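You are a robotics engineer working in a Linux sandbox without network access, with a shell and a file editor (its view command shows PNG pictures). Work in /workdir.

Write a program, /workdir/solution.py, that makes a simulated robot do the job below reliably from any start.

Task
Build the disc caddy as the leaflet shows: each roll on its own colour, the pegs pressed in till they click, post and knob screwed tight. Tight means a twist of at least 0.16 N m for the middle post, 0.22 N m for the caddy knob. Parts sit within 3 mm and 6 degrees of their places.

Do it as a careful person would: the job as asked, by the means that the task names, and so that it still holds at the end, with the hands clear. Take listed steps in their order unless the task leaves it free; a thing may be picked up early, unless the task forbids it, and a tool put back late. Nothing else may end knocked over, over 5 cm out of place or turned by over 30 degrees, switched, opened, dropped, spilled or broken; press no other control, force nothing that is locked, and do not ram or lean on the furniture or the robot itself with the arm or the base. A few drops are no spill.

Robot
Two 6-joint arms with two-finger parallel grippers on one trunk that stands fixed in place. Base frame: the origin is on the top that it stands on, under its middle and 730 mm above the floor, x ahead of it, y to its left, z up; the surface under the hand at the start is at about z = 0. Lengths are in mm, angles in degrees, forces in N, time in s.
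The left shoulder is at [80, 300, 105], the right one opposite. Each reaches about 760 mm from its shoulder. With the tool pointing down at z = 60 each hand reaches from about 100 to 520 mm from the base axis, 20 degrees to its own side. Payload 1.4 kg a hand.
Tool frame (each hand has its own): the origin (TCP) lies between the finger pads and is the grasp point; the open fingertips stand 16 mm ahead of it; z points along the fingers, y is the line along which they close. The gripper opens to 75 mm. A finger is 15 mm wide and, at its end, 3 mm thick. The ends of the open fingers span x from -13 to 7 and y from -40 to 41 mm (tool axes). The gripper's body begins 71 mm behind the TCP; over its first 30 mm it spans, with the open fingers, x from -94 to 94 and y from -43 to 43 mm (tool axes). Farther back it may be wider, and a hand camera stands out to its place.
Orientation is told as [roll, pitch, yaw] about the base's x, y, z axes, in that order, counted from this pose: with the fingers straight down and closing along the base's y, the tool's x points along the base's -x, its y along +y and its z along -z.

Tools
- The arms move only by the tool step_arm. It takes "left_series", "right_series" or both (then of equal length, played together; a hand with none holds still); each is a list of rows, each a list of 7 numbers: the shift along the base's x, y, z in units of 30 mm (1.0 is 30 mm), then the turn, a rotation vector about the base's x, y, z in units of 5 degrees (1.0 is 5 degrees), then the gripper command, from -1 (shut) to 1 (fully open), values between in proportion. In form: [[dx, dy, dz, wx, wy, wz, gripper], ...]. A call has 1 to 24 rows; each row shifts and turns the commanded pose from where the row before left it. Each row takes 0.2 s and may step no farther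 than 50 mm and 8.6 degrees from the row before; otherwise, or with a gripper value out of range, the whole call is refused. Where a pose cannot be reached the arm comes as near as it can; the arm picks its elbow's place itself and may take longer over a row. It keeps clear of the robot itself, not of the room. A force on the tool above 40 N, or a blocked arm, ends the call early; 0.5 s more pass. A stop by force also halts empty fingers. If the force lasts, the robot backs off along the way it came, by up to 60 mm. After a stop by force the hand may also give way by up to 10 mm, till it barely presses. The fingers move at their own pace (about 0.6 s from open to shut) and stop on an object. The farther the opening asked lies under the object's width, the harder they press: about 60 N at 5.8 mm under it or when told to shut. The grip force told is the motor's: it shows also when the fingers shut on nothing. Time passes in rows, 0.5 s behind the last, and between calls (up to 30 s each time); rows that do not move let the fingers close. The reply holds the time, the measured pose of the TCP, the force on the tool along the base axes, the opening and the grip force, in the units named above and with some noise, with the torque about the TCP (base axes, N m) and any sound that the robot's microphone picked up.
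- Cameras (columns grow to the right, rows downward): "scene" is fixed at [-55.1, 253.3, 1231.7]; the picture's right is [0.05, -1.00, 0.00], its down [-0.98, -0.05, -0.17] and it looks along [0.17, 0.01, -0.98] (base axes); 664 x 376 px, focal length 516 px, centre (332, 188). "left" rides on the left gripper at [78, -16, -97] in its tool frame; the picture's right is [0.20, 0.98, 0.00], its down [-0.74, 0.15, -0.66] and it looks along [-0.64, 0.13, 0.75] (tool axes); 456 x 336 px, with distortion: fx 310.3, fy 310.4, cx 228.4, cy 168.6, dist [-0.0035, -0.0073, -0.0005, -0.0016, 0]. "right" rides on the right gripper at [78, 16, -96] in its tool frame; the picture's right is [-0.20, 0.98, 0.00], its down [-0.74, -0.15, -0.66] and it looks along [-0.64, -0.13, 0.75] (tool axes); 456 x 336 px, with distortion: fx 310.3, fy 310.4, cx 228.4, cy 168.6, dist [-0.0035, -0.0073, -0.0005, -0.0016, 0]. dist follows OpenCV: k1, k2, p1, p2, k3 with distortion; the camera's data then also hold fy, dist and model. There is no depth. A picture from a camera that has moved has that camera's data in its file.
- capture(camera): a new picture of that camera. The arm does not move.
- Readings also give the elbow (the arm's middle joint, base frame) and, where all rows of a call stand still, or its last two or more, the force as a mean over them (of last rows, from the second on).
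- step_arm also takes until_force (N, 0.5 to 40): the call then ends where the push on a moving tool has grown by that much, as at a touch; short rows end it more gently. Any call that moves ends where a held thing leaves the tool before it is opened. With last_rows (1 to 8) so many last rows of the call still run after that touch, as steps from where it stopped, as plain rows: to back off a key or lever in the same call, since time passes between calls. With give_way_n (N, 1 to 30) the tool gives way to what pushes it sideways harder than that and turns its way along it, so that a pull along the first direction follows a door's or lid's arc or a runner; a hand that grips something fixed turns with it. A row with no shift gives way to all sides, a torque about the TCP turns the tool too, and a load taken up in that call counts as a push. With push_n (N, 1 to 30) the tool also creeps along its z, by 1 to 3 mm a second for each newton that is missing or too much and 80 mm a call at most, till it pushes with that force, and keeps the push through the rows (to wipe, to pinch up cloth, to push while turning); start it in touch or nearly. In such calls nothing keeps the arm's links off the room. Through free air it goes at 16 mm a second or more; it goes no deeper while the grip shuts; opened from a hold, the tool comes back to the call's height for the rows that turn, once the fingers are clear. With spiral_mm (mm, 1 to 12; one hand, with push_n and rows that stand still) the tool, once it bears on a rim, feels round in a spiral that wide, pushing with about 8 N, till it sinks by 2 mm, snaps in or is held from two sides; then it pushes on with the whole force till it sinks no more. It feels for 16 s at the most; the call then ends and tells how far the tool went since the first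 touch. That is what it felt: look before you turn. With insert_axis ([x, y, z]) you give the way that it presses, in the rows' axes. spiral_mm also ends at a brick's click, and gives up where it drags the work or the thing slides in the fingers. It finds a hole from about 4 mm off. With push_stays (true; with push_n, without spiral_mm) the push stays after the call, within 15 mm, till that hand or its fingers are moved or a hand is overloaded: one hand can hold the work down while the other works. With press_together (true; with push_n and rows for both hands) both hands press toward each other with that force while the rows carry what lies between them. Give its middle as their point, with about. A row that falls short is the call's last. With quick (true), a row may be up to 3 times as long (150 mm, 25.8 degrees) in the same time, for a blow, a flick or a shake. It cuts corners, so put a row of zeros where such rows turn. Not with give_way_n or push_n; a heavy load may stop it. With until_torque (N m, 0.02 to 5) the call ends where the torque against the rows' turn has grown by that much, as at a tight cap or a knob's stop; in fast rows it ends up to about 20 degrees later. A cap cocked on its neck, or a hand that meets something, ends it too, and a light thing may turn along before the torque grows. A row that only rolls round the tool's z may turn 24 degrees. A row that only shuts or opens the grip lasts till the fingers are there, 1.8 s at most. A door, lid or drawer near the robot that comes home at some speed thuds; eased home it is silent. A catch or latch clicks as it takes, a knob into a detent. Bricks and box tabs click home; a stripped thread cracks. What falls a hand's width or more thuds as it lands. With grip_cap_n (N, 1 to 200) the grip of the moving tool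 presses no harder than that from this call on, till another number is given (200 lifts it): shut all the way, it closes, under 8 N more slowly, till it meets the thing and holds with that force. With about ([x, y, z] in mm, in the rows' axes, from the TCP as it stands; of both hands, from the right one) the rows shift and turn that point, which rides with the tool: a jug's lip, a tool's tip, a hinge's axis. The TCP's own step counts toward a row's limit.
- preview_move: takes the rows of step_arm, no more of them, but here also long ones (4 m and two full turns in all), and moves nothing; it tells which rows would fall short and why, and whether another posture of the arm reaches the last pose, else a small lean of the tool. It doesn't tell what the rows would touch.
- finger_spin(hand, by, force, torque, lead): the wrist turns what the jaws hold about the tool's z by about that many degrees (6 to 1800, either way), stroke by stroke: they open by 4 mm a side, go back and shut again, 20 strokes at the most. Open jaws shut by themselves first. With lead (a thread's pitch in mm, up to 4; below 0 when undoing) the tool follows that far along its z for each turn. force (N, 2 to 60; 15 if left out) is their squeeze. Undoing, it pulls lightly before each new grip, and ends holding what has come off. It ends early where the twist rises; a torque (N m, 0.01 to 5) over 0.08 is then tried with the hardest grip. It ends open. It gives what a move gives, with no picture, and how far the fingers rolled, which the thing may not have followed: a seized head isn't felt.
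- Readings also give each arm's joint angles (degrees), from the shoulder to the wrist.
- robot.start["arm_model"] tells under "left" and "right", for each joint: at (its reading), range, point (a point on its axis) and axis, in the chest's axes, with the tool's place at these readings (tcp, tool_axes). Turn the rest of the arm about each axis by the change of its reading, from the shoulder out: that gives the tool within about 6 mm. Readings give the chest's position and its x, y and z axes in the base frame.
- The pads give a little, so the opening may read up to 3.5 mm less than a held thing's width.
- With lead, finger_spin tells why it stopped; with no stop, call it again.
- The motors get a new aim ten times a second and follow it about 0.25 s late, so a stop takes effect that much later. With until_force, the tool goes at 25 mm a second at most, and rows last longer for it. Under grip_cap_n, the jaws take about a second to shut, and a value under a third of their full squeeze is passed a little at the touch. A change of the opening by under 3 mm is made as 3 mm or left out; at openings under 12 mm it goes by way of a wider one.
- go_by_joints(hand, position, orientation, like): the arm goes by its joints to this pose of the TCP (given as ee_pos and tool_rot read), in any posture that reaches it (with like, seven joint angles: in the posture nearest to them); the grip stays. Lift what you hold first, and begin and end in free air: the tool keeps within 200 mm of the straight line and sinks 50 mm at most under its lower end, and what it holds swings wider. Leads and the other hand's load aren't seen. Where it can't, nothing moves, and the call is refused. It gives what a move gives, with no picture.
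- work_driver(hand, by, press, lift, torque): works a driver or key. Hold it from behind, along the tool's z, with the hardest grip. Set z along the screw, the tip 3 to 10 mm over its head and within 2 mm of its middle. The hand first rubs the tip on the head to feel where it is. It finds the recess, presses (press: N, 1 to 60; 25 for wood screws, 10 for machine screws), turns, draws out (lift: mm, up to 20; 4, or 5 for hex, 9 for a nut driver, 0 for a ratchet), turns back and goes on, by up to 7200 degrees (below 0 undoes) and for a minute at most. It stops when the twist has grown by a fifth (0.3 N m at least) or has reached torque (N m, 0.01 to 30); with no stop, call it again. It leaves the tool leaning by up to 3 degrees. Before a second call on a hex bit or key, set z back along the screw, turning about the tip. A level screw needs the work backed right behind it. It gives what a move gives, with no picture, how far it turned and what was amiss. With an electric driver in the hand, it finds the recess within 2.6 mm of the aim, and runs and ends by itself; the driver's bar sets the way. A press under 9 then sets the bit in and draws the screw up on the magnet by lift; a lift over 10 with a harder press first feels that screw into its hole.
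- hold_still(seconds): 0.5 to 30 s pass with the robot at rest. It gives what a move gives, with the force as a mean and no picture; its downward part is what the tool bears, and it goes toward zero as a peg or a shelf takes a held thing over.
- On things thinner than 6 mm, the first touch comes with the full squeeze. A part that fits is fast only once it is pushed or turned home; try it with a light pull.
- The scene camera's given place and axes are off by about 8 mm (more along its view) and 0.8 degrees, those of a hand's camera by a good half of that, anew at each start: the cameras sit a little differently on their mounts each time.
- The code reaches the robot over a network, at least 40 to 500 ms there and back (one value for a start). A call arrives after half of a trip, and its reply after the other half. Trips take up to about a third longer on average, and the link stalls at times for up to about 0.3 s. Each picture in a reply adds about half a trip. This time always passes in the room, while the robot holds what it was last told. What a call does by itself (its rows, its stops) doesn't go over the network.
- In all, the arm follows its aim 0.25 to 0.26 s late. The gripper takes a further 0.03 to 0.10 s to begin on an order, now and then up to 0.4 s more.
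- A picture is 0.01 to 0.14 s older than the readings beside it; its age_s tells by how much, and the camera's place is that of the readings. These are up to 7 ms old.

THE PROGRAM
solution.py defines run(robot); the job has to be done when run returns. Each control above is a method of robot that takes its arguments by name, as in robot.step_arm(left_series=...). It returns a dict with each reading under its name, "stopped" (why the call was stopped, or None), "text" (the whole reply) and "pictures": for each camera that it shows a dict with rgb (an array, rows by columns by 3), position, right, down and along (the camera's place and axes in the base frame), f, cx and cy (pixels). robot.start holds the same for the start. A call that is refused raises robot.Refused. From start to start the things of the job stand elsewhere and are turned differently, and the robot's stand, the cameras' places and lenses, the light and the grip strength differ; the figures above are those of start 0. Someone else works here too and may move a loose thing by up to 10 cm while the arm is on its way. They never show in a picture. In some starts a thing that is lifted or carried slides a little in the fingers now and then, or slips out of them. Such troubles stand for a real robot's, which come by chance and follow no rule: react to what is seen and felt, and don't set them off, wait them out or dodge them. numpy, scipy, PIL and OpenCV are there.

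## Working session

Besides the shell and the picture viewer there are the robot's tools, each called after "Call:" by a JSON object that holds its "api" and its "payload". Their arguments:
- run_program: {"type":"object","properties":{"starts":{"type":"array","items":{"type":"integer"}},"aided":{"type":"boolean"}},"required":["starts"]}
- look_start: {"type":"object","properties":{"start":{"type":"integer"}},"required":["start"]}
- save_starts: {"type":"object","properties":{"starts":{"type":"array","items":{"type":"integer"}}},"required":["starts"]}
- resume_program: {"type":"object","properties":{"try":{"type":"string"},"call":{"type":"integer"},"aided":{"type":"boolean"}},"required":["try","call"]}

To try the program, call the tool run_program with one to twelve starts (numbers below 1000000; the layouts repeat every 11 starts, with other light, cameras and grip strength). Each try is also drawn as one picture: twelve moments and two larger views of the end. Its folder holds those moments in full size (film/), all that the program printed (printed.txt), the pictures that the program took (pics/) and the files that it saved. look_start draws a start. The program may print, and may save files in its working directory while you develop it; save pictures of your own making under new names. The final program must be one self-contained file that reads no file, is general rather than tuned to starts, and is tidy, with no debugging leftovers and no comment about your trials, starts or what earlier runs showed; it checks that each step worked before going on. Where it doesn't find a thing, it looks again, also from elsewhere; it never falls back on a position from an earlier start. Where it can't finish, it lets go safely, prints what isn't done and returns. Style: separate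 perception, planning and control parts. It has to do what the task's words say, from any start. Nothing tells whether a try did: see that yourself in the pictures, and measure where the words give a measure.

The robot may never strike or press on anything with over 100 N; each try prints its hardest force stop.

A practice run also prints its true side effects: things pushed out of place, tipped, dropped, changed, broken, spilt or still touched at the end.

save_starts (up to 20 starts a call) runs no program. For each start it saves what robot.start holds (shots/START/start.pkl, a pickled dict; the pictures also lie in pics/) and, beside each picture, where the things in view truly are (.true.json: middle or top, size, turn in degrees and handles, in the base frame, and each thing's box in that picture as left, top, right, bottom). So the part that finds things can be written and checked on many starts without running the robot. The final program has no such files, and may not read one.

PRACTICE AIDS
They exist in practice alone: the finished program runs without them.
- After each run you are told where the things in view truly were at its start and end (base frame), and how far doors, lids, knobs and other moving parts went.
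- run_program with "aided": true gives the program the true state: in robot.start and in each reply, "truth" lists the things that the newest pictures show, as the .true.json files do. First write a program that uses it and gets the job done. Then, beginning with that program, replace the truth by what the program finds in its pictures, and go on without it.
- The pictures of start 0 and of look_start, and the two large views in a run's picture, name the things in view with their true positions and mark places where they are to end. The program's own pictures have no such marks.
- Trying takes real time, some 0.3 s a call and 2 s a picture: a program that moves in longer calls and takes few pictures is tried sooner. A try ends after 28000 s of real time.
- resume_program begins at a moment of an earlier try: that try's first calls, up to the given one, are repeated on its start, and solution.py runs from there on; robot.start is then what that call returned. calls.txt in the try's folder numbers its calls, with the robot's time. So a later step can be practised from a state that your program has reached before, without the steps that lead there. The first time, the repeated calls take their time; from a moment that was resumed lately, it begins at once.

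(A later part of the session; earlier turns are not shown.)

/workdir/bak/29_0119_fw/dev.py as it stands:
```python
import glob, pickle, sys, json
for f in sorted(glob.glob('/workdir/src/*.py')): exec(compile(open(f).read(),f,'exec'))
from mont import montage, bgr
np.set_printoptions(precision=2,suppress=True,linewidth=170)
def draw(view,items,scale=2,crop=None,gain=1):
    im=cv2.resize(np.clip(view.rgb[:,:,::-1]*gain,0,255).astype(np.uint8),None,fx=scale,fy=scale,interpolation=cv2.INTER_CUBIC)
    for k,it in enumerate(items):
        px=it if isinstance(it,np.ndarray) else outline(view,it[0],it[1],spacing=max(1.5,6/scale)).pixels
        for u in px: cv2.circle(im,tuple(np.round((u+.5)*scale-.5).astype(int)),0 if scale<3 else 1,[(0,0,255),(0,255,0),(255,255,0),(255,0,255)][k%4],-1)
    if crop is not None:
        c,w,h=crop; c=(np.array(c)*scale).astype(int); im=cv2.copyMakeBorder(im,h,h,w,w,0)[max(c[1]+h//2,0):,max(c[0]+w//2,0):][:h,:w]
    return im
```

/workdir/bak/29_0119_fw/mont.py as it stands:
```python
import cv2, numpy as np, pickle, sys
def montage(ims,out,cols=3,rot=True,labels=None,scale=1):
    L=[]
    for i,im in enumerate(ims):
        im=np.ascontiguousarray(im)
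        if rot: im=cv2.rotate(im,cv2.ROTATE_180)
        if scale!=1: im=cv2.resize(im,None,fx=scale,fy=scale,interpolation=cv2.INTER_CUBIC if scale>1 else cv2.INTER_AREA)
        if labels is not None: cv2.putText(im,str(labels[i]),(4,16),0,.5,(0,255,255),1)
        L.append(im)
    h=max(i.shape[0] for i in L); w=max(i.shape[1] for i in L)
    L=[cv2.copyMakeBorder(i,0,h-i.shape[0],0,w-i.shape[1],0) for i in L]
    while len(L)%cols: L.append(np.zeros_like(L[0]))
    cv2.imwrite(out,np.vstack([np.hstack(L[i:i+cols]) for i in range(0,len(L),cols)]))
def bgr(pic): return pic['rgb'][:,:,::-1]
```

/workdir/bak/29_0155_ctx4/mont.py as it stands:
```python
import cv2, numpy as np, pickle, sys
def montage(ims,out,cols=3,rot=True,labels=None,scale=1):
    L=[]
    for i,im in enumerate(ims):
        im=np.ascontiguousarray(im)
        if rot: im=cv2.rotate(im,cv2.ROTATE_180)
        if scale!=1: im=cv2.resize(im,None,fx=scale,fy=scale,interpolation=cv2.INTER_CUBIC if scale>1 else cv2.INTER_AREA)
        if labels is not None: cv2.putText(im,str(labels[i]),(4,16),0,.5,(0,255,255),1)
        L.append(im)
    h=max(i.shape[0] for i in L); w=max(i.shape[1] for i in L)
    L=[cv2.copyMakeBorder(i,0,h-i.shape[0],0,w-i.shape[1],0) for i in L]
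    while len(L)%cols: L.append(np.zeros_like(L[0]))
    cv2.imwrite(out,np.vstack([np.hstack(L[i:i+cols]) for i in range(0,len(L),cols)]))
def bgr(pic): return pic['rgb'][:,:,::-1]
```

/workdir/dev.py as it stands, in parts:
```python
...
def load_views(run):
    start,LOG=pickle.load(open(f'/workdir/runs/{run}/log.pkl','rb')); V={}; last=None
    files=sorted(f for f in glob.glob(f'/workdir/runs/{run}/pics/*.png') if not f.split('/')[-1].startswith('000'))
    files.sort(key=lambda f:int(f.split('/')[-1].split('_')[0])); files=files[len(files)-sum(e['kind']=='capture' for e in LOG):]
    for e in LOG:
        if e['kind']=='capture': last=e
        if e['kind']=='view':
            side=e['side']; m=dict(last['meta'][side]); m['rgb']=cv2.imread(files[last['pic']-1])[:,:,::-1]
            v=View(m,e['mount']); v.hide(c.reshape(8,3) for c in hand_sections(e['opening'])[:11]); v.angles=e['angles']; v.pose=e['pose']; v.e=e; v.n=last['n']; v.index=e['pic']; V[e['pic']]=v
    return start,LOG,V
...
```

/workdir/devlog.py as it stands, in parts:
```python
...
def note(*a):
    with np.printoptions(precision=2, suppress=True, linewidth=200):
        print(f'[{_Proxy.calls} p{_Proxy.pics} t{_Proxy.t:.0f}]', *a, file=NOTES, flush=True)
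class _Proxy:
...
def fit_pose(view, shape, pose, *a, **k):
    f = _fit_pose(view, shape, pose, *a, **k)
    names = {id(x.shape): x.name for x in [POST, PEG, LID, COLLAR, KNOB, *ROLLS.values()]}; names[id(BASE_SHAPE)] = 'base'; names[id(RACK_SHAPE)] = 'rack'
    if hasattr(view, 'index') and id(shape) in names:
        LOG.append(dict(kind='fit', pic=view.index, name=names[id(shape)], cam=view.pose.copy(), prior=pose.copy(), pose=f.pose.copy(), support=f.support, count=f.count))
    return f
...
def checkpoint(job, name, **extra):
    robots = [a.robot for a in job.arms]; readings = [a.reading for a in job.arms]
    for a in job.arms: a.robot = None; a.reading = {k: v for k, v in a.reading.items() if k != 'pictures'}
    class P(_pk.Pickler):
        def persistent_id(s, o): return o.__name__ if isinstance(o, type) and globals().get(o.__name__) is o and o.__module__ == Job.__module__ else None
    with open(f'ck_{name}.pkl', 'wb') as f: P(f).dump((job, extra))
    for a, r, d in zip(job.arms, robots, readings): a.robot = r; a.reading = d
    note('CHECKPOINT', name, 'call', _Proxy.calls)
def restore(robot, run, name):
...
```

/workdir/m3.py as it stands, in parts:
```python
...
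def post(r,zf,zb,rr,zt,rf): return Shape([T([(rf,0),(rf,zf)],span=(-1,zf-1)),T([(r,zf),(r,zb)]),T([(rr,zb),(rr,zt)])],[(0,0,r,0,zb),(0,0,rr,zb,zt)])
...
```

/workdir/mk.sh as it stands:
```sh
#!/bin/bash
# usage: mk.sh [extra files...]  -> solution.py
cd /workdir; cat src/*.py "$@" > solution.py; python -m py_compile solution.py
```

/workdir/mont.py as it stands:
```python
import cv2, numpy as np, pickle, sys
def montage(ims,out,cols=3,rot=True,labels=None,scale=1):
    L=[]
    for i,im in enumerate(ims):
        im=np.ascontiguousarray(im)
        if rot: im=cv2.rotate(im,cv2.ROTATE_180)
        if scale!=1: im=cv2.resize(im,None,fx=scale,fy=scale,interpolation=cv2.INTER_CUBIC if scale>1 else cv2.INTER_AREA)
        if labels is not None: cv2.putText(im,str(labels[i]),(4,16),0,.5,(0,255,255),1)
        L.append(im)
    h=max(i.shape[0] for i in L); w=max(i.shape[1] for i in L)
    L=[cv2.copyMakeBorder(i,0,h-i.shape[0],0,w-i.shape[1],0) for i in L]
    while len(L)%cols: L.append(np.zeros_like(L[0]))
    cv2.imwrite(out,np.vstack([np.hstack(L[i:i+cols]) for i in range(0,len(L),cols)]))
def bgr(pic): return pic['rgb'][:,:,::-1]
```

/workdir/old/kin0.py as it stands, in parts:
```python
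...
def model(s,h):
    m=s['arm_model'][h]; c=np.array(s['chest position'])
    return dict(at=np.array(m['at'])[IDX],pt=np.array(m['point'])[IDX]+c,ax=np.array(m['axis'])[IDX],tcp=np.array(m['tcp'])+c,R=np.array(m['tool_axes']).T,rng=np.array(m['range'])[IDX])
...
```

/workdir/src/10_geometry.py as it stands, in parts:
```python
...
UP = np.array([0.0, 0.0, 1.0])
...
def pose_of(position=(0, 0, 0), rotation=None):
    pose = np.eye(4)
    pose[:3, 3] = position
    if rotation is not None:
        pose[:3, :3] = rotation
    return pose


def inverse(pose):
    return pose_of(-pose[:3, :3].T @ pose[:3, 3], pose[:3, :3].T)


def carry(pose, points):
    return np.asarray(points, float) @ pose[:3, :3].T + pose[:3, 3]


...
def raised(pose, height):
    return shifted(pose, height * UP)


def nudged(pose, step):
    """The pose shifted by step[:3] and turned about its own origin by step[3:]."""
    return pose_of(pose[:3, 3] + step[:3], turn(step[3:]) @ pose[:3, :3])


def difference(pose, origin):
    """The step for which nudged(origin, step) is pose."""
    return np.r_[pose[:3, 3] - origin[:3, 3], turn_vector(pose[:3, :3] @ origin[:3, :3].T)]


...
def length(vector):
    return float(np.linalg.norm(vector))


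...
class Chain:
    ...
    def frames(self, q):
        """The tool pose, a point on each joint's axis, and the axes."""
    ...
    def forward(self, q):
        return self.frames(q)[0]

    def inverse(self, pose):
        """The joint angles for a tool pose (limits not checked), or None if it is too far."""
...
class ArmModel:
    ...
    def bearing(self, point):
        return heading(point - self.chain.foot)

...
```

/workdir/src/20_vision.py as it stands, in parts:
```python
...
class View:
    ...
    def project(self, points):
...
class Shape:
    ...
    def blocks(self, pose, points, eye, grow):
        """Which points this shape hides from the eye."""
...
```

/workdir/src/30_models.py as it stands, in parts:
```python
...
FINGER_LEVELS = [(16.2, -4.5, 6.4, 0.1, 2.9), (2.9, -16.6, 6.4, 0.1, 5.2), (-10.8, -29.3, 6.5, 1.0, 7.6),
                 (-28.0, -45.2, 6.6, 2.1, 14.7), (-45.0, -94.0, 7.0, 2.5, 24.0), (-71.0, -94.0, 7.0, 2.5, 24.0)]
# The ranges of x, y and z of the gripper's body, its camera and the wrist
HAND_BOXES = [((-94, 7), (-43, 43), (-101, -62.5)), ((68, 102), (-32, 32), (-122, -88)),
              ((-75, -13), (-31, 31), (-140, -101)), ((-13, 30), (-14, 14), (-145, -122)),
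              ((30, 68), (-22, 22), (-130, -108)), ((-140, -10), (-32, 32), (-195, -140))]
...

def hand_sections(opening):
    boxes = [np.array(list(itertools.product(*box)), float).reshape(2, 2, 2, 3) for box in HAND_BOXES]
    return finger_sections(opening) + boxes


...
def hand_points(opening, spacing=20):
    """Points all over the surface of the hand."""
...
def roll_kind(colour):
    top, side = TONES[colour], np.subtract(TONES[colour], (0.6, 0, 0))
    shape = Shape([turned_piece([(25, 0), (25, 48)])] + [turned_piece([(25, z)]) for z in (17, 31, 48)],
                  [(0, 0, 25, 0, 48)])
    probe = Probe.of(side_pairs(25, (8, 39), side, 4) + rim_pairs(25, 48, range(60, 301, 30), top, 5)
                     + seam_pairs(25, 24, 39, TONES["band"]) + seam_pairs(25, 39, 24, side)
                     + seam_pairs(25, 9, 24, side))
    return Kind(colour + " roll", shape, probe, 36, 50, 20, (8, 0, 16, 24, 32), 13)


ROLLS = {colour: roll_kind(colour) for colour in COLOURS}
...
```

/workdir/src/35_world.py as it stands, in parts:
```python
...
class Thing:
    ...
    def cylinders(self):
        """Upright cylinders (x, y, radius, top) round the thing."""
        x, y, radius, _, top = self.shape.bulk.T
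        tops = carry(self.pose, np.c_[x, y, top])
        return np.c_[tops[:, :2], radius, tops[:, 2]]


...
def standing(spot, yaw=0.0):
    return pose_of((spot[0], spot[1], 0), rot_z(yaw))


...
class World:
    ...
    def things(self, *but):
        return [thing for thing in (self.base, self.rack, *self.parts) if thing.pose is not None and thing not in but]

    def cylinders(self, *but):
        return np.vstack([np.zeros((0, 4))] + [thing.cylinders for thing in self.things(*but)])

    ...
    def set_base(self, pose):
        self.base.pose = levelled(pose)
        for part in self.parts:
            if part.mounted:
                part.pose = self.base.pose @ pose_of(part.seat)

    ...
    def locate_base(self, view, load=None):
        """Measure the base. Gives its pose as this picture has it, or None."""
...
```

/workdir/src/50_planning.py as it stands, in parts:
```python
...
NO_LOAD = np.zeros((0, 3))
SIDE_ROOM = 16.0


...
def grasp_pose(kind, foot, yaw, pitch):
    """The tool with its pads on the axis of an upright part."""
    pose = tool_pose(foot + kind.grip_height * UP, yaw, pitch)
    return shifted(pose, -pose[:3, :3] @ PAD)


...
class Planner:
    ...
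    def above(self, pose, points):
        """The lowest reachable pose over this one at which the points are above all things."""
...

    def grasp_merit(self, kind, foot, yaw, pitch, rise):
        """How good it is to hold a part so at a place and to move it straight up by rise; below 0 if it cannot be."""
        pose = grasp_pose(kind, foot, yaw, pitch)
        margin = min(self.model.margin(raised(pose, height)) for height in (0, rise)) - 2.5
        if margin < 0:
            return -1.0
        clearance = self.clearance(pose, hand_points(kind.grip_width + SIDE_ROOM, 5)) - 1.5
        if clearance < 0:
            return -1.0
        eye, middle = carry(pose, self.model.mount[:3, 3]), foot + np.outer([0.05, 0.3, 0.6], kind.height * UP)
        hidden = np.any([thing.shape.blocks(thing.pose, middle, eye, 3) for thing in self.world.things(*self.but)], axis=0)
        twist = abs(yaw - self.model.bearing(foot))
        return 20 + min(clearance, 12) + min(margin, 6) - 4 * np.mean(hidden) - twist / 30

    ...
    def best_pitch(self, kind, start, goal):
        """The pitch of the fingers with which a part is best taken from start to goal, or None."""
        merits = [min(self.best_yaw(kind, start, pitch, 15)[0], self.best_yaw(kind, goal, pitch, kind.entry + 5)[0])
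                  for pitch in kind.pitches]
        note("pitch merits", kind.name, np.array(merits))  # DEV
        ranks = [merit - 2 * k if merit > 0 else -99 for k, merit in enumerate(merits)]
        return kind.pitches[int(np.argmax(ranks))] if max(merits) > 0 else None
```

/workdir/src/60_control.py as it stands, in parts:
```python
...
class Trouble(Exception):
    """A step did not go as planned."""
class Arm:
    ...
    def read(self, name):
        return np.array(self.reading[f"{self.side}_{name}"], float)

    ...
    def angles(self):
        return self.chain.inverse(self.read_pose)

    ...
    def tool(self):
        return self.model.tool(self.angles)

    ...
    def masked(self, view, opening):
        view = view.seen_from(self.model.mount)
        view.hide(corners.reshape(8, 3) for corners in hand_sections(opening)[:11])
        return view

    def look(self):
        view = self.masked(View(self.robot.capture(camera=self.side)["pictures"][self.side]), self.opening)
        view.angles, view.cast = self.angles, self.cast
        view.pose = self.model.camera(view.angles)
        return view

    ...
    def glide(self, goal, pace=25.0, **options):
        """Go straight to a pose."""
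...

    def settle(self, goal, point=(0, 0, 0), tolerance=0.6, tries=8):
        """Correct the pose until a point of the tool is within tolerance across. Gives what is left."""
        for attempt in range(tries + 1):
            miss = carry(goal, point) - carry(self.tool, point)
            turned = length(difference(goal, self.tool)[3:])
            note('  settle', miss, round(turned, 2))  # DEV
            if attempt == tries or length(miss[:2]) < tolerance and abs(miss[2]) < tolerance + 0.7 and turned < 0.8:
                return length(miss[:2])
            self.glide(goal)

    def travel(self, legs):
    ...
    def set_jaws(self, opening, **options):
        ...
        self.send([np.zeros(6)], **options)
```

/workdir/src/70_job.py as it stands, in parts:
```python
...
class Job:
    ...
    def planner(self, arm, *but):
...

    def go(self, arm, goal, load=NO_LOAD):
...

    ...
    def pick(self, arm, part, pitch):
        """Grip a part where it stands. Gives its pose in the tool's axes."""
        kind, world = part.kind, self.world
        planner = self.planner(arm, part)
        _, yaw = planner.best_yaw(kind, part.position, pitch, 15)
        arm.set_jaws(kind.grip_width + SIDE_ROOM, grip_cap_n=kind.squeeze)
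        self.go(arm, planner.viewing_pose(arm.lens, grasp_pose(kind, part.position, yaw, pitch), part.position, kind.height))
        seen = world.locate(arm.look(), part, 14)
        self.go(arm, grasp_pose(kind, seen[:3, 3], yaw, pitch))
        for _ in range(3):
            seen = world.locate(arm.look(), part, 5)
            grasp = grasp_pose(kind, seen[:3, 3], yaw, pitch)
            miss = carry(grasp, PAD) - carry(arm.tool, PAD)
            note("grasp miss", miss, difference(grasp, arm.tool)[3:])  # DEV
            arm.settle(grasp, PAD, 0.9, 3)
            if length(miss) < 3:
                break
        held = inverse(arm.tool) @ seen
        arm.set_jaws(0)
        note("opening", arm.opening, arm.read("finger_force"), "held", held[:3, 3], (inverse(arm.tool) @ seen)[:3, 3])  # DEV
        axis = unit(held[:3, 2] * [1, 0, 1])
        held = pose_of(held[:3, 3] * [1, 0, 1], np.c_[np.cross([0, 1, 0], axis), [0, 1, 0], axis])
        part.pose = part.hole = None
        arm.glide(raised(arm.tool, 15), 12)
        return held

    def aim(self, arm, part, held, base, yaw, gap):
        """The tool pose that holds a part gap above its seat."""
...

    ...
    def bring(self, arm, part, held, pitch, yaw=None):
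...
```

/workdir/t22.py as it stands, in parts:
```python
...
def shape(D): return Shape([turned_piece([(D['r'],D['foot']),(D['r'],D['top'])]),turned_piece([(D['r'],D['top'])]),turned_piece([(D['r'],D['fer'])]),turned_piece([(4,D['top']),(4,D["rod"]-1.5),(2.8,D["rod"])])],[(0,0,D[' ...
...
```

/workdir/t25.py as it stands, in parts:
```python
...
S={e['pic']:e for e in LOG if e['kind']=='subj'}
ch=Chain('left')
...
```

```bash
cd /workdir && cat > t27.py <<'E'
exec(open('/workdir/dev.py').read())
st=pickle.load(open('shots/1/start.pkl','rb'))
print([j['range'] for j in st['arm_model']['left']['joints']] if 'joints' in st['arm_model']['left'] else st['arm_model']['left'])
class Rb: start=st
job=Job(Rb); L,R=job.arms; w=job.world
w.post.mounted=True
for r in w.rolls.values(): r.mounted=True
bx,by=248,312
b=L.model.bearing(np.array([bx,by,0]))
w.set_base(standing((bx,by),b+180)); part=w.rolls['green']; pl=job.planner(L,part)
for gh in (36,42):
  part.kind.grip_height=gh
  for p in (24,28,32,40):
    for y in (0,15,30,45,60):
        T=grasp_pose(part.kind,part.position,b+y,p); q=L.model.angles(T); P=carry(T,hand_points(66,5))
        sh,el=L.chain.frames(q)[1][1:3]; al=np.clip((P-sh)@(el-sh)/264**2,0,1)[:,None]; own=np.linalg.norm(P-sh-al*(el-sh),axis=1)
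        x,yy,r,top=pl.cylinders.T[...,None]; side,over=np.hypot(P[:,0]-x,P[:,1]-yy)-r,P[:,2]-top
        g=np.where((side>0)&(over>0),np.hypot(side,over),np.maximum(side,over)); i,j=np.unravel_index(g.argmin(),g.shape)
        print(gh,p,y,q.round(),'own',round(own.min()-38),hand_points(66,5)[own.argmin()].round(),'gap',round(g.min(),1),pl.cylinders[i].round(),hand_points(66,5)[j].round())
E
python t27.py
```

```text
{'at': [0.37, 25.18, 0.0, 75.65, 80.06, 89.72, 0.43], 'range': [[-148.0, 173.0], [-88.0, 118.0], [0.0, 0.0], [2.0, 175.0], [-88.0, 88.0], [2.0, 178.0], [-118.0, 118.0]], 'point': [[60.0, 300.0, -40.9], [80.0, 299.8, 0.0], [80.0, 299.8, 0.0], [192.3, 299.1, 239.0], [444.2, 297.5, 251.8], [482.6, 297.3, 177.2], [442.5, 297.4, 142.6]], 'axis': [[0.0, 0.0, -1.0], [0.0065, 1.0, 0.0], [0.0, 0.0, 0.0], [0.0065, 1.0, 0.0], [0.0065, 1.0, 0.0], [0.9999, -0.0065, -0.0156], [0.0156, 0.0048, 0.9999]], 'slides': [False, False, False, False, False, False, False], 'tcp': [396.5, 296.7, 12.3], 'tool_axes': [[-0.9999, -0.001, 0.0156], [-0.0011, 1.0, -0.0048], [-0.0156, -0.0048, -0.9999]]}
36 24 0 [ -4. -50. 147.  59.  90.  -0.] own -36 [ 102.   -2. -122.] gap -39.4 [ 60. 300.  55. 145.] [102. -12. -88.]
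36 24 15 [  1. -49. 147.  60.  98.  18.] own -37 [ 87.  32. -98.] gap -39.4 [ 60. 300.  55. 145.] [102.  22. -88.]
36 24 30 [  5. -47. 146.  62. 105.  36.] own -12 [ 68.  32. -88.] gap -21.7 [ 60. 300.  55. 145.] [ 78.  32. -93.]
36 24 45 [  8. -43. 144.  65. 110.  55.] own 13 [ 68.  32. -88.] gap -2.9 [248. 312.   4. 165.] [-70. -40. -45.]
36 24 60 [ 10. -38. 143.  69. 113.  72.] own 8 [  7.  57. -58.] gap -7.1 [248. 312.  14. 114.] [-42. -46. -25.]
36 28 0 [ -4. -55. 149.  58.  90.  -0.] own -35 [ 78.  -2. -88.] gap -48.2 [ 60. 300.  55. 145.] [102.  -2. -88.]
36 28 15 [  4. -54. 149.  59. 100.  20.] own -37 [ 78.  32. -98.] gap -46.5 [ 60. 300.  55. 145.] [ 97.  32. -88.]
36 28 30 [ 10. -50. 147.  62. 109.  40.] own -16 [ 68.  32. -88.] gap -21.7 [ 60. 300.  55. 145.] [ 73.  32. -93.]
36 28 45 [ 14. -45. 145.  65. 115.  60.] own 9 [  7.  57. -71.] gap -2.5 [248. 312.   4. 165.] [-72. -42. -37.]
36 28 60 [ 16. -38. 143.  70. 118.  78.] own 6 [  7.  57. -62.] gap -4.1 [248. 312.  14. 114.] [-42. -46. -25.]
36 32 0 [ -4. -61. 151.  58.  90.  -0.] own -35 [ 68.  -2. -88.] gap -52.5 [ 60. 300.  55. 145.] [ 92.  -2. -88.]
36 32 15 [  7. -59. 150.  59. 103.  22.] own -38 [  73.   32. -103.] gap -50.8 [ 60. 300.  55. 145.] [ 87.  32. -88.]
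36 32 30 [ 16. -53. 149.  62. 114.  45.] own -17 [ 68.  32. -88.] gap -21.7 [ 60. 300.  55. 145.] [ 68.  32. -93.]
36 32 45 [ 20. -46. 146.  67. 120.  66.] own 5 [  7.  57. -71.] gap -2.7 [248. 312.   4. 165.] [-84. -40. -45.]
36 32 60 [ 22. -38. 144.  72. 122.  85.] own 4 [  7.  57. -62.] gap -3.0 [248. 312.   4. 165.] [-63. -51. -34.]
36 40 0 [ -4. -73. 155.  58.  90.  -0.] own -35 [  68.   -2. -121.] gap -52.5 [ 60. 300.  55. 145.] [ 87.  -2. -88.]
36 40 15 [ 18. -68. 154.  60. 112.  29.] own -31 [  58.   22. -108.] gap -53.2 [ 60. 300.  55. 145.] [ 78.  32. -93.]
36 40 30 [ 30. -57. 151.  65. 125.  57.] own -13 [ 68.  32. -93.] gap -21.6 [ 60. 300.  55. 145.] [ 68.  32. -88.]
36 40 45 [ 34. -45. 148.  71. 130.  80.] own -1 [  7.  57. -71.] gap -5.9 [ 60. 300.  55. 145.] [  7.  57. -71.]
36 40 60 [ 34. -34. 145.  76. 130. 100.] own 1 [  7.  57. -71.] gap -3.4 [248. 312.   4. 165.] [-81. -51. -40.]
42 24 0 [ -4. -50. 146.  60.  90.  -0.] own -35 [ 102.   -2. -112.] gap -33.4 [ 60. 300.  55. 145.] [102. -17. -88.]
42 24 15 [  1. -49. 145.  61.  98.  18.] own -38 [ 87.  32. -88.] gap -33.4 [ 60. 300.  55. 145.] [102.  17. -88.]
42 24 30 [  5. -46. 144.  63. 105.  36.] own -10 [ 73.  32. -88.] gap -21.7 [ 60. 300.  55. 145.] [ 78.  32. -88.]
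42 24 45 [  8. -43. 143.  66. 110.  55.] own 15 [ 68.  32. -88.] gap -2.9 [248. 312.   4. 165.] [-70. -40. -45.]
42 24 60 [ 10. -38. 141.  70. 113.  72.] own 9 [  7.  57. -54.] gap -5.1 [248. 312.  14. 114.] [-39. -45. -21.]
42 28 0 [ -4. -55. 148.  59.  90.  -0.] own -36 [ 83.   2. -88.] gap -42.8 [ 60. 300.  55. 145.] [102.  -7. -88.]
42 28 15 [  4. -54. 147.  60. 100.  20.] own -37 [ 83.  32. -93.] gap -42.8 [ 60. 300.  55. 145.] [102.  32. -88.]
42 28 30 [ 10. -50. 146.  63. 109.  40.] own -13 [ 68.  32. -88.] gap -21.7 [ 60. 300.  55. 145.] [ 73.  32. -93.]
42 28 45 [ 14. -45. 144.  67. 115.  60.] own 11 [  7.  57. -67.] gap -2.5 [248. 312.   4. 165.] [-72. -42. -37.]
42 28 60 [ 16. -38. 142.  71. 118.  78.] own 8 [  7.  57. -54.] gap -3.1 [248. 312.   4. 165.] [-55. -50. -33.]
42 32 0 [ -4. -60. 150.  59.  90.  -0.] own -36 [  92.   -2. -122.] gap -49.8 [ 60. 300.  55. 145.] [ 97.  -2. -88.]
42 32 15 [  7. -58. 149.  60. 103.  22.] own -37 [ 73.  27. -88.] gap -47.3 [ 60. 300.  55. 145.] [ 92.  32. -88.]
42 32 30 [ 16. -53. 147.  63. 114.  45.] own -16 [ 68.  32. -88.] gap -21.7 [ 60. 300.  55. 145.] [ 68.  32. -93.]
42 32 45 [ 20. -46. 145.  68. 120.  66.] own 8 [  7.  57. -71.] gap -2.7 [248. 312.   4. 165.] [-84. -40. -45.]
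42 32 60 [ 22. -38. 142.  73. 122.  85.] own 6 [  7.  57. -58.] gap -3.0 [248. 312.   4. 165.] [-63. -51. -34.]
42 40 0 [ -4. -72. 153.  59.  90.  -0.] own -35 [  68.   -2. -108.] gap -52.5 [ 60. 300.  55. 145.] [ 87.  -2. -88.]
42 40 15 [ 18. -67. 152.  61. 112.  29.] own -33 [  68.   32. -107.] gap -53.0 [ 60. 300.  55. 145.] [ 83.  32. -88.]
42 40 30 [ 30. -57. 150.  66. 125.  57.] own -16 [ 68.  32. -88.] gap -21.6 [ 60. 300.  55. 145.] [ 68.  32. -88.]
42 40 45 [ 34. -45. 147.  72. 130.  80.] own 1 [  7.  57. -71.] gap -5.9 [ 60. 300.  55. 145.] [  7.  57. -71.]
42 40 60 [ 34. -34. 143.  77. 130. 100.] own 2 [  7.  57. -67.] gap -3.4 [248. 312.   4. 165.] [-81. -51. -40.]
```

```bash
cd /workdir && cat mont.py | head -20; cat > t28.py <<'E'
exec(open('/workdir/dev.py').read())
start,LOG,V=load_views('017_start1')
ims=[]
for p in (3,5,7,9):
    im=cv2.resize((255*(V[p].rgb[:,:,::-1]/255)**.5).astype(np.uint8),None,fx=3,fy=3,interpolation=cv2.INTER_CUBIC)[::-1,::-1]
    ims.append(np.ascontiguousarray(im[:850,250:1100]))
cv2.imwrite('tmp/a.png',np.vstack([np.hstack(ims[:2]),np.hstack(ims[2:])]))
E
python t28.py
```

```text
import cv2, numpy as np, pickle, sys
def montage(ims,out,cols=3,rot=True,labels=None,scale=1):
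    L=[]
    for i,im in enumerate(ims):
        im=np.ascontiguousarray(im)
        if rot: im=cv2.rotate(im,cv2.ROTATE_180)
        if scale!=1: im=cv2.resize(im,None,fx=scale,fy=scale,interpolation=cv2.INTER_CUBIC if scale>1 else cv2.INTER_AREA)
        if labels is not None: cv2.putText(im,str(labels[i]),(4,16),0,.5,(0,255,255),1)
        L.append(im)
    h=max(i.shape[0] for i in L); w=max(i.shape[1] for i in L)
    L=[cv2.copyMakeBorder(i,0,h-i.shape[0],0,w-i.shape[1],0) for i in L]
    while len(L)%cols: L.append(np.zeros_like(L[0]))
    cv2.imwrite(out,np.vstack([np.hstack(L[i:i+cols]) for i in range(0,len(L),cols)]))
def bgr(pic): return pic['rgb'][:,:,::-1]
```

View /workdir/tmp/a.png

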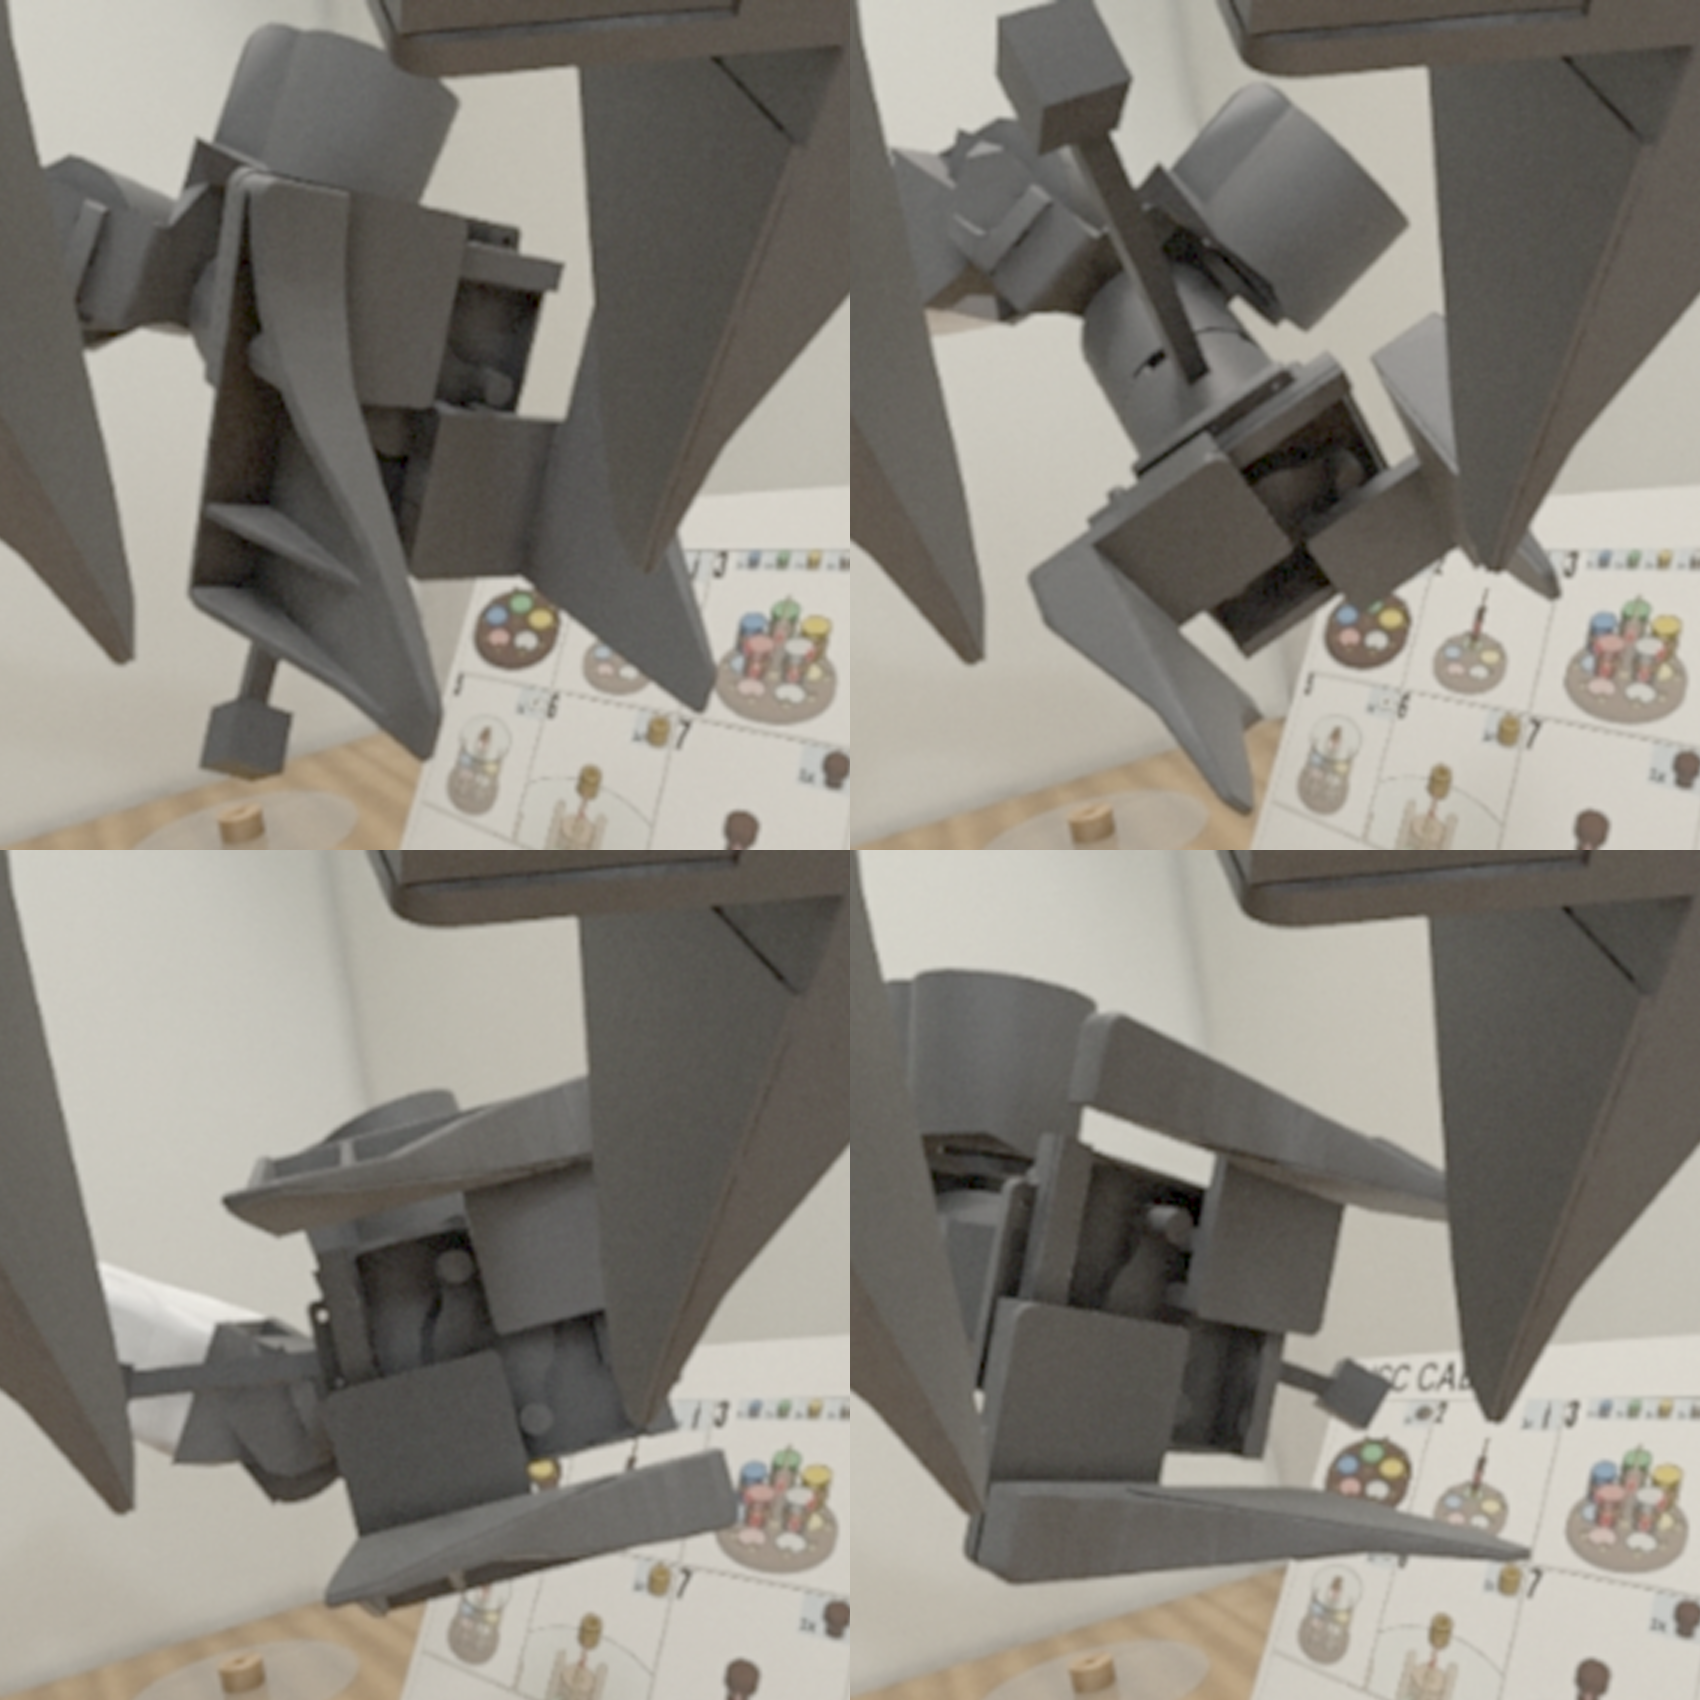

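```bash
cd /workdir && cat > t29.py <<'E'
exec(open('/workdir/t25.py').read().split("if __name__")[0])
def px(x,y): return np.array([(1368-1-(x%850+250)+.5)/3-.5,(1008-1-y%850+.5)/3-.5])
names='T zb xf yi zf yp zp xc'.split(); x0=np.array([57,-71,-94,39,-58,0,-63.5,7.])
O={3:[('6.4,-39,16.2',430,757),('-4.5,-39,16.2',442,712),('6.4,38.5,16.2',703,712),('-4.5,38.5,16.2',717,668),('xc,-T,zb',192,595),('xf,-yi,zf',347,195),('xf,-T,zf',255,178),('xf,-T,zb',232,178),('xf,yp,zp',468,222),('-44,yp,zp',436,405),('xc,-yp,zp',415,578),('-44,-yp,zp',438,412),('xc,yi,zp',522,577)],
5:[('6.4,39,16.2',1247,812),('xc,T,zb',1030,578),('xc,yi,zp',1095,543),('xc,-yp,zp',1222,455),('-44,-yp,zp',1293,548),('-44,yp,zp',1308,550),('xf,yp,zp',1350,607),('6.4,-39,16.2',1558,595),('xc,-T,zb',1437,314),('xc,-yi,zb',1372,358)],
9:[('-2,-39,16.2',1530,1553),('xf,-yi,zf',992,1485),('xf,-T,zf',995,1572),('xf,yp,zp',1022,1307),('-44,yp,zp',1190,1330),('-44,-yp,zp',1192,1308),('xc,-yp,zp',1318,1332),('xc,yi,zp',1343,1210),('xf,yi,zf',1095,1102),('xf,T,zf',1115,1015),('xf,yi,zb',1071,1100)],
7:[('6.4,39,16.2',328,1600),('6.4,-39,16.2',224,1198),('xf,yi,zf',722,1452),('xf,T,zf',737,1520),('xc,-yp,zp',325,1392),('-44,-yp,zp',497,1352),('xc,yi,zp',360,1535),('-44,yp,zp',502,1333)]}
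T0={p:ch.forward(S[p]['q']) for p in O}
def res(x):
    d=dict(zip(names,x)); r=[]
    for k,p in enumerate(O):
        T=nudged(T0[p],x[8+6*k:14+6*k])
        r+=[V[p].project(carry(T,eval(e,d)))-px(u,v) for e,u,v in O[p]]
    return np.r_[np.ravel(r),x[8:]/30]
s=least_squares(res,np.r_[x0,np.zeros(24)],loss='soft_l1'); print(dict(zip(names,s.x.round(1))),np.sqrt((s.fun**2).mean()),s.x[8:].reshape(4,6))
T=nudged(T0[3],s.x[8:14]); v=V[3]
for u,w,y in [(347,240,-40),(347,300,-40),(350,350,-40),(357,400,-39.5),(385,490,-39),(415,580,-38)]:
    print(least_squares(lambda a:v.project(carry(T,[a[0],y,a[1]]))-px(u,w),[-40,-30]).x)
T=nudged(T0[5],s.x[14:20]); v=V[5]
for u,w in [(1045,622),(1100,668),(1160,715),(1200,768)]:
    print('outer cam edge',least_squares(lambda a:v.project(carry(T,[7,a[0],a[1]]))-px(u,w),[45,-30]).x-[37.5,0])
T=nudged(T0[9],s.x[20:26]); v=V[9]
for u,w in [(1100,1577),(1200,1567),(1300,1558),(1400,1552)]:
    def f(a): return v.project(carry(T,[np.interp(a[1],[-62,-52,-40,-28,-10.8,2.9],[-94,-75,-58,-45,-29.3,-16.6]),a[0],a[1]]))-px(u,w)
    print('outer fwd edge',least_squares(f,[-45,-30]).x+[37.5,0])
E
python t29.py
```

```text
{'T': np.float64(62.5), 'zb': np.float64(-66.1), 'xf': np.float64(-93.5), 'yi': np.float64(42.7), 'zf': np.float64(-57.5), 'yp': np.float64(-2.7), 'zp': np.float64(-66.1), 'xc': np.float64(7.8)} 1.2934981740589087 [[ 2.27  2.19  5.5   0.45 -4.29 -1.31]
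 [ 2.8   4.06 -0.95  3.46 -3.89  1.09]
 [-0.51  4.99  8.24  1.79 -3.13  1.34]
 [-4.61  1.18  2.15  0.1  -3.47 -0.02]]
[-84.48 -55.32]
[-71.64 -50.42]
[-61.28 -44.86]
[-51.35 -38.43]
[-36.56 -19.91]
[-23.06  -3.21]
outer cam edge [ 25.6  -53.96]
outer cam edge [ 17.31 -32.93]
outer cam edge [  8.96 -13.17]
outer cam edge [5.91 3.08]
outer fwd edge [-24.57 -49.35]
outer fwd edge [-18.63 -35.75]
outer fwd edge [-11.96 -19.63]
outer fwd edge [-5.73 -2.77]
```

```bash
cd /workdir && python - <<'E'
p='src/30_models.py'; s=open(p).read()
s=s.replace('''(-28.0, -45.2, 6.6, 2.1, 14.7), (-45.0, -94.0, 7.0, 2.5, 24.0), (-71.0, -94.0, 7.0, 2.5, 24.0)]''',
'''(-28.0, -45.2, 6.6, 2.1, 14.7), (-39.0, -54.0, 7.0, 3.0, 19.5), (-50.0, -73.0, 7.0, 4.0, 24.5),
                 (-56.5, -94.0, 7.0, 4.5, 25.5), (-68.0, -94.0, 7.0, 4.5, 25.5)]''')
s=s.replace('''def hand_sections(opening):
    boxes = [np.array(list(itertools.product(*box)), float).reshape(2, 2, 2, 3) for box in HAND_BOXES]
''','''def hand_sections(opening, boxes=HAND_BOXES):
    boxes = [np.array(list(itertools.product(*box)), float).reshape(2, 2, 2, 3) for box in boxes]
''')
open(p,'w').write(s)
p='src/60_control.py'; s=open(p).read()
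s=s.replace("hand_sections(opening)[:11]","hand_sections(opening, HAND_BOXES[:1])")
open(p,'w').write(s)
p='dev.py'; s=open(p).read()
s=s.replace("hand_sections(e['opening'])[:11]","hand_sections(e['opening'],HAND_BOXES[:1])")
open(p,'w').write(s)
E
cat > t26.py <<'E'
exec(open('/workdir/dev.py').read())
import time
st=pickle.load(open('shots/1/start.pkl','rb'))
class Rb: start=st
job=Job(Rb); L,R=job.arms; w=job.world
w.post.mounted=True
for r in w.rolls.values(): r.mounted=True
ROLLS['green'].grip_height=float(sys.argv[1]); SIDE_ROOM=float(sys.argv[2])
for bx,by in [(271,271),(248,312),(230,280)]:
  w.room.left=by+480
  for ang in (0,8,15,22):
    b=L.model.bearing(np.array([bx,by,0]))
    w.set_base(standing((bx,by),b+180+ang)); part=w.rolls['green']
    pl=job.planner(L,part); t=time.time()
    res=[max((pl.grasp_merit(part.kind,part.position,y,p,18),y) for y in b+np.arange(-130,131,5)) for p in (-16,-8,0,8,16,24,28,32,40)]
    print((bx,by),ang,' '.join(f'{m:3.0f}/{y-b:4.0f}' if m>0 else '   -    ' for m,y in res),round(time.time()-t,1))
E
python t26.py 36 16; echo; python t26.py 41 9
```

```text
(271, 271) 0    -      22/-130  16/ 130    -        -        -        -      25/ -35  27/  40 1.5
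(271, 271) 8  23/-130  24/-130  23/-125  21/-120    -        -        -      28/  40  28/  35 1.6
(271, 271) 15  24/-130  24/-125  24/-125  24/-120    -        -      27/  30  28/  30  28/  35 1.5
(271, 271) 22  25/-125  25/-120  25/-120  25/-120  17/-120    -      29/  30  30/  30  32/  30 1.5
(248, 312) 0    -        -        -        -        -        -        -        -        -     1.5
(248, 312) 8    -        -      22/-120  22/-120    -        -        -      25/  40    -     1.5
(248, 312) 15  23/-120  24/-120  24/-125  24/-120    -        -      25/  35  26/  40  25/  55 1.5
(248, 312) 22  25/-125  25/-120  25/-120  25/-120  18/-120    -      27/  35  28/  35  27/  50 1.5
(230, 280) 0    -        -        -        -        -        -        -        -        -     1.4
(230, 280) 8    -        -        -        -        -        -        -        -        -     1.4
(230, 280) 15    -        -        -        -        -        -        -        -        -     1.4
(230, 280) 22  23/-115  23/-110  24/-110  24/-110    -        -        -        -        -     1.4

(271, 271) 0  26/-130  26/-130  25/-120    -        -        -        -      25/ -35  31/  40 1.4
(271, 271) 8  28/-130  28/-130  27/-125  25/-120    -        -      27/  35  31/  35  32/  40 1.4
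(271, 271) 15  29/-130  29/-125  29/-125  28/-120    -        -      29/  35  31/  35  32/  35 1.4
(271, 271) 22  29/-120  28/-115  29/-120  29/-120  19/-120  25/  30  31/  30  33/  30  34/  30 1.4
(248, 312) 0    -      24/ 110  24/ 120    -        -        -        -        -      22/ -60 1.4
(248, 312) 8  25/-120  26/-120  26/-120  25/-120    -        -        -      27/  40  25/  55 1.5
(248, 312) 15  28/-120  28/-120  28/-120  28/-115    -        -      29/  40  28/  40  28/  55 1.5
(248, 312) 22  29/-120  28/-115  29/-120  29/-120  20/-120    -      30/  35  32/  35  31/  50 1.5
(230, 280) 0    -        -        -        -        -        -        -        -        -     1.4
(230, 280) 8  23/ -90  24/-100    -        -        -        -        -        -        -     1.4
(230, 280) 15  25/-110  25/-110  26/-105  23/-110    -        -        -        -        -     1.3
(230, 280) 22  27/-110  28/-110  28/-110  28/-110  19/-120    -        -        -        -     1.4
```

```bash
cd /workdir && python - <<'E'
p='src/50_planning.py'; s=open(p).read()
s=s.replace("SIDE_ROOM = 16.0\n","ROOM_TO_TAKE, ROOM_TO_LET_GO = 16.0, 8.0\n")
a=s.index("    def grasp_merit"); 
s=s[:a]+'''    def grasp_merit(self, kind, foot, yaw, pitch, rise, room):
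        """How good it is to hold a part so at a place and to move it straight up by rise; below 0 if it cannot be."""
        pose = grasp_pose(kind, foot, yaw, pitch)
        margin = min(self.model.margin(raised(pose, height)) for height in (0, rise)) - 2.5
        if margin < 0:
            return -1.0
        clearance = self.clearance(pose, hand_points(kind.grip_width + room, 5)) - 2
        if clearance < 0:
            return -1.0
        eye, middle = carry(pose, self.model.mount[:3, 3]), foot + np.outer([0.05, 0.3, 0.6], kind.height * UP)
        hidden = np.any([thing.shape.blocks(thing.pose, middle, eye, 3) for thing in self.world.things(*self.but)], axis=0)
        twist = abs(yaw - self.model.bearing(foot))
        return 20 + min(clearance, 12) + min(margin, 6) - 4 * np.mean(hidden) - twist / 30

    def best_yaw(self, kind, foot, pitch, rise, room):
        """The merit and the yaw of the best way to hold a part at a place."""
        yaws = self.model.bearing(foot) + np.arange(-130, 131, 5.0)
        return max((self.grasp_merit(kind, foot, yaw, pitch, rise, room), yaw) for yaw in yaws)

    def widest_stroke(self, kind, foot, pitch):
        """The first and the last yaw of the widest clockwise turn that the hand can give a part."""
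        yaws = self.model.bearing(foot) + np.arange(105, -106, -7.5)
        runs = [list(run) for free, run in itertools.groupby(
            yaws, lambda yaw: self.grasp_merit(kind, foot, yaw, pitch, 2, ROOM_TO_TAKE) > 0) if free]
        return max(((run[0], run[-1]) for run in runs), key=lambda ends: ends[0] - ends[1], default=(0, 0))

    def best_pitch(self, kind, start, goal):
        """The pitch of the fingers with which a part is best taken from start to goal, or None."""
        merits = [min(self.best_yaw(kind, start, pitch, 15, ROOM_TO_TAKE)[0],
                      self.best_yaw(kind, goal, pitch, kind.entry + 5, ROOM_TO_LET_GO)[0])
                  for pitch in kind.pitches]
        note("pitch merits", kind.name, np.array(merits))  # DEV
        ranks = [merit - 1.5 * k if merit > 0 else -99 for k, merit in enumerate(merits)]
        return kind.pitches[int(np.argmax(ranks))] if max(merits) > 0 else None


'''
open(p,'w').write(s)
p='src/70_job.py'; s=open(p).read()
s=s.replace("planner.best_yaw(kind, part.position, pitch, 15)","planner.best_yaw(kind, part.position, pitch, 15, ROOM_TO_TAKE)").replace("SIDE_ROOM","ROOM_TO_TAKE").replace("kind.entry + 5)\n        self.go","kind.entry + 5, ROOM_TO_LET_GO)\n        self.go")
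open(p,'w').write(s)
p='src/30_models.py'; s=open(p).read()
s=s.replace("shape, probe, 36, 50, 20, (8, 0, 16, 24, 32), 13)","shape, probe, 39, 50, 20, (8, 0, 16, 24, 32, -8, 40), 13)")
open(p,'w').write(s)
p='src/60_control.py'; s=open(p).read()
s=s.replace('''                return length(miss[:2])
            self.glide(goal)''','''                return length(miss[:2])
            if self.glide(goal) or attempt > 0 and self.read("ft_force")[2] > 16 and miss[2] < -3:
                raise Trouble("the hand is held back")''')
open(p,'w').write(s)
E
cat > x3.py <<'E'
def run(robot):
    job,x=restore(robot,'014_start1','snug'); L,R=job.arms; w=job.world
    L.set_jaws(44); w.post.mounted=True; w.set_base(w.base.pose)
    for part in w.rolls.values():
        note('=====',part.kind.name)
        seat=carry(w.base.pose,part.seat)
        pitch=job.planner(L,part).best_pitch(part.kind,part.position,seat)
        held=job.pick(L,part,pitch)
        held,base,yaw=job.bring(L,part,held,pitch); note('pitch',pitch,'twist',yaw-L.model.bearing(seat))
        def st(tag): note(tag,(inverse(base@pose_of(part.seat))@L.tool@held)[:3,3],L.read('ft_force'),L.opening)
        for gap in (7,2,-2):
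            L.glide(job.aim(L,part,held,base,yaw,gap),8,rest=1); st('down')
        L.glide(raised(L.tool,0.5)); L.set_jaws(58); part.mounted=True; w.set_base(w.base.pose)
        v=L.look(); b=w.locate_base(v); f=fit_pose(v,part.shape,b@pose_of(part.seat),[3,3,3,2,2,.01],w.things(part)); note('seated',difference(inverse(b)@f.pose,pose_of(part.seat)),f.support)
    job.go(L,job.planner(L).above(L.tool,hand_points(75)))
    checkpoint(job,'rolls')
E
./mk.sh x3.py devlog.py
```

```text
(no output)
```

Call:
{"api": "resume_program", "payload": {"try": "014_start1", "call": 170}}

```text
start 1: the program ran to its end; ended at 412 s after 84 calls; force stops 0; side effects: none; picture: runs/018_start1/film.png
truly, at the start (base frame, mm): caddy base middle [271.0, 271.0, 18.0], turned -95.0 degrees; disc roll middle [274.0, -3.0, 24.0], turned 86.0 degrees; disc roll middle [100.0, 146.0, 24.0], turned 88.0 degrees; disc roll middle [259.0, 116.0, 24.0], turned 91.0 degrees; disc roll middle [122.0, 42.0, 24.0], turned 100.0 degrees; disc roll middle [364.0, 59.0, 24.0], turned 64.0 degrees; caddy lid middle [434.0, 539.0, 13.0], turned 82.0 degrees; brass collar middle [376.0, -11.0, 8.0], turned 64.0 degrees; guide peg middle [171.0, 600.0, 48.0], turned 96.0 degrees; guide peg middle [175.0, 561.0, 48.0], turned 96.0 degrees; guide peg middle [179.0, 521.0, 48.0], turned 96.0 degrees; guide peg middle [183.0, 481.0, 48.0], turned 96.0 degrees; guide peg middle [187.0, 441.0, 48.0], turned 96.0 degrees; guide peg middle [219.0, 605.0, 48.0], turned 96.0 degrees; guide peg middle [223.0, 565.0, 48.0], turned 96.0 degrees; guide peg middle [227.0, 526.0, 48.0], turned 96.0 degrees
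truly, at the end (base frame, mm): caddy base middle [270.0, 271.0, 18.0], turned -95.0 degrees; disc roll middle [212.0, 275.0, 46.0], turned 7.0 degrees; disc roll middle [100.0, 146.0, 24.0], turned 88.0 degrees; disc roll middle [259.0, 116.0, 24.0], turned 91.0 degrees; disc roll middle [319.0, 301.0, 46.0], turned 166.0 degrees; disc roll middle [257.0, 328.0, 46.0], turned -129.0 degrees; caddy lid middle [434.0, 539.0, 13.0], turned 82.0 degrees; brass collar middle [376.0, -11.0, 8.0], turned 64.0 degrees; guide peg middle [171.0, 600.0, 48.0], turned 96.0 degrees; guide peg middle [175.0, 561.0, 48.0], turned 96.0 degrees; guide peg middle [179.0, 521.0, 48.0], turned 96.0 degrees; guide peg middle [183.0, 481.0, 48.0], turned 96.0 degrees; guide peg middle [187.0, 441.0, 48.0], turned 96.0 degrees; guide peg middle [219.0, 605.0, 48.0], turned 96.0 degrees; guide peg middle [223.0, 565.0, 48.0], turned 96.0 degrees; guide peg middle [227.0, 526.0, 48.0], turned 96.0 degrees
Traceback (most recent call last):
  File "solution.py", line 1470, in run
    try: _run(_Proxy(robot))
         ~~~~^^^^^^^^^^^^^^^
  File "solution.py", line 1420, in run
    held=job.pick(L,part,pitch)
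  File "solution.py", line 1365, in pick
    self.go(arm, grasp_pose(kind, seen[:3, 3], yaw, pitch))
                                  ~~~~^^^^^^^
TypeError: 'NoneType' object is not subscriptable
```

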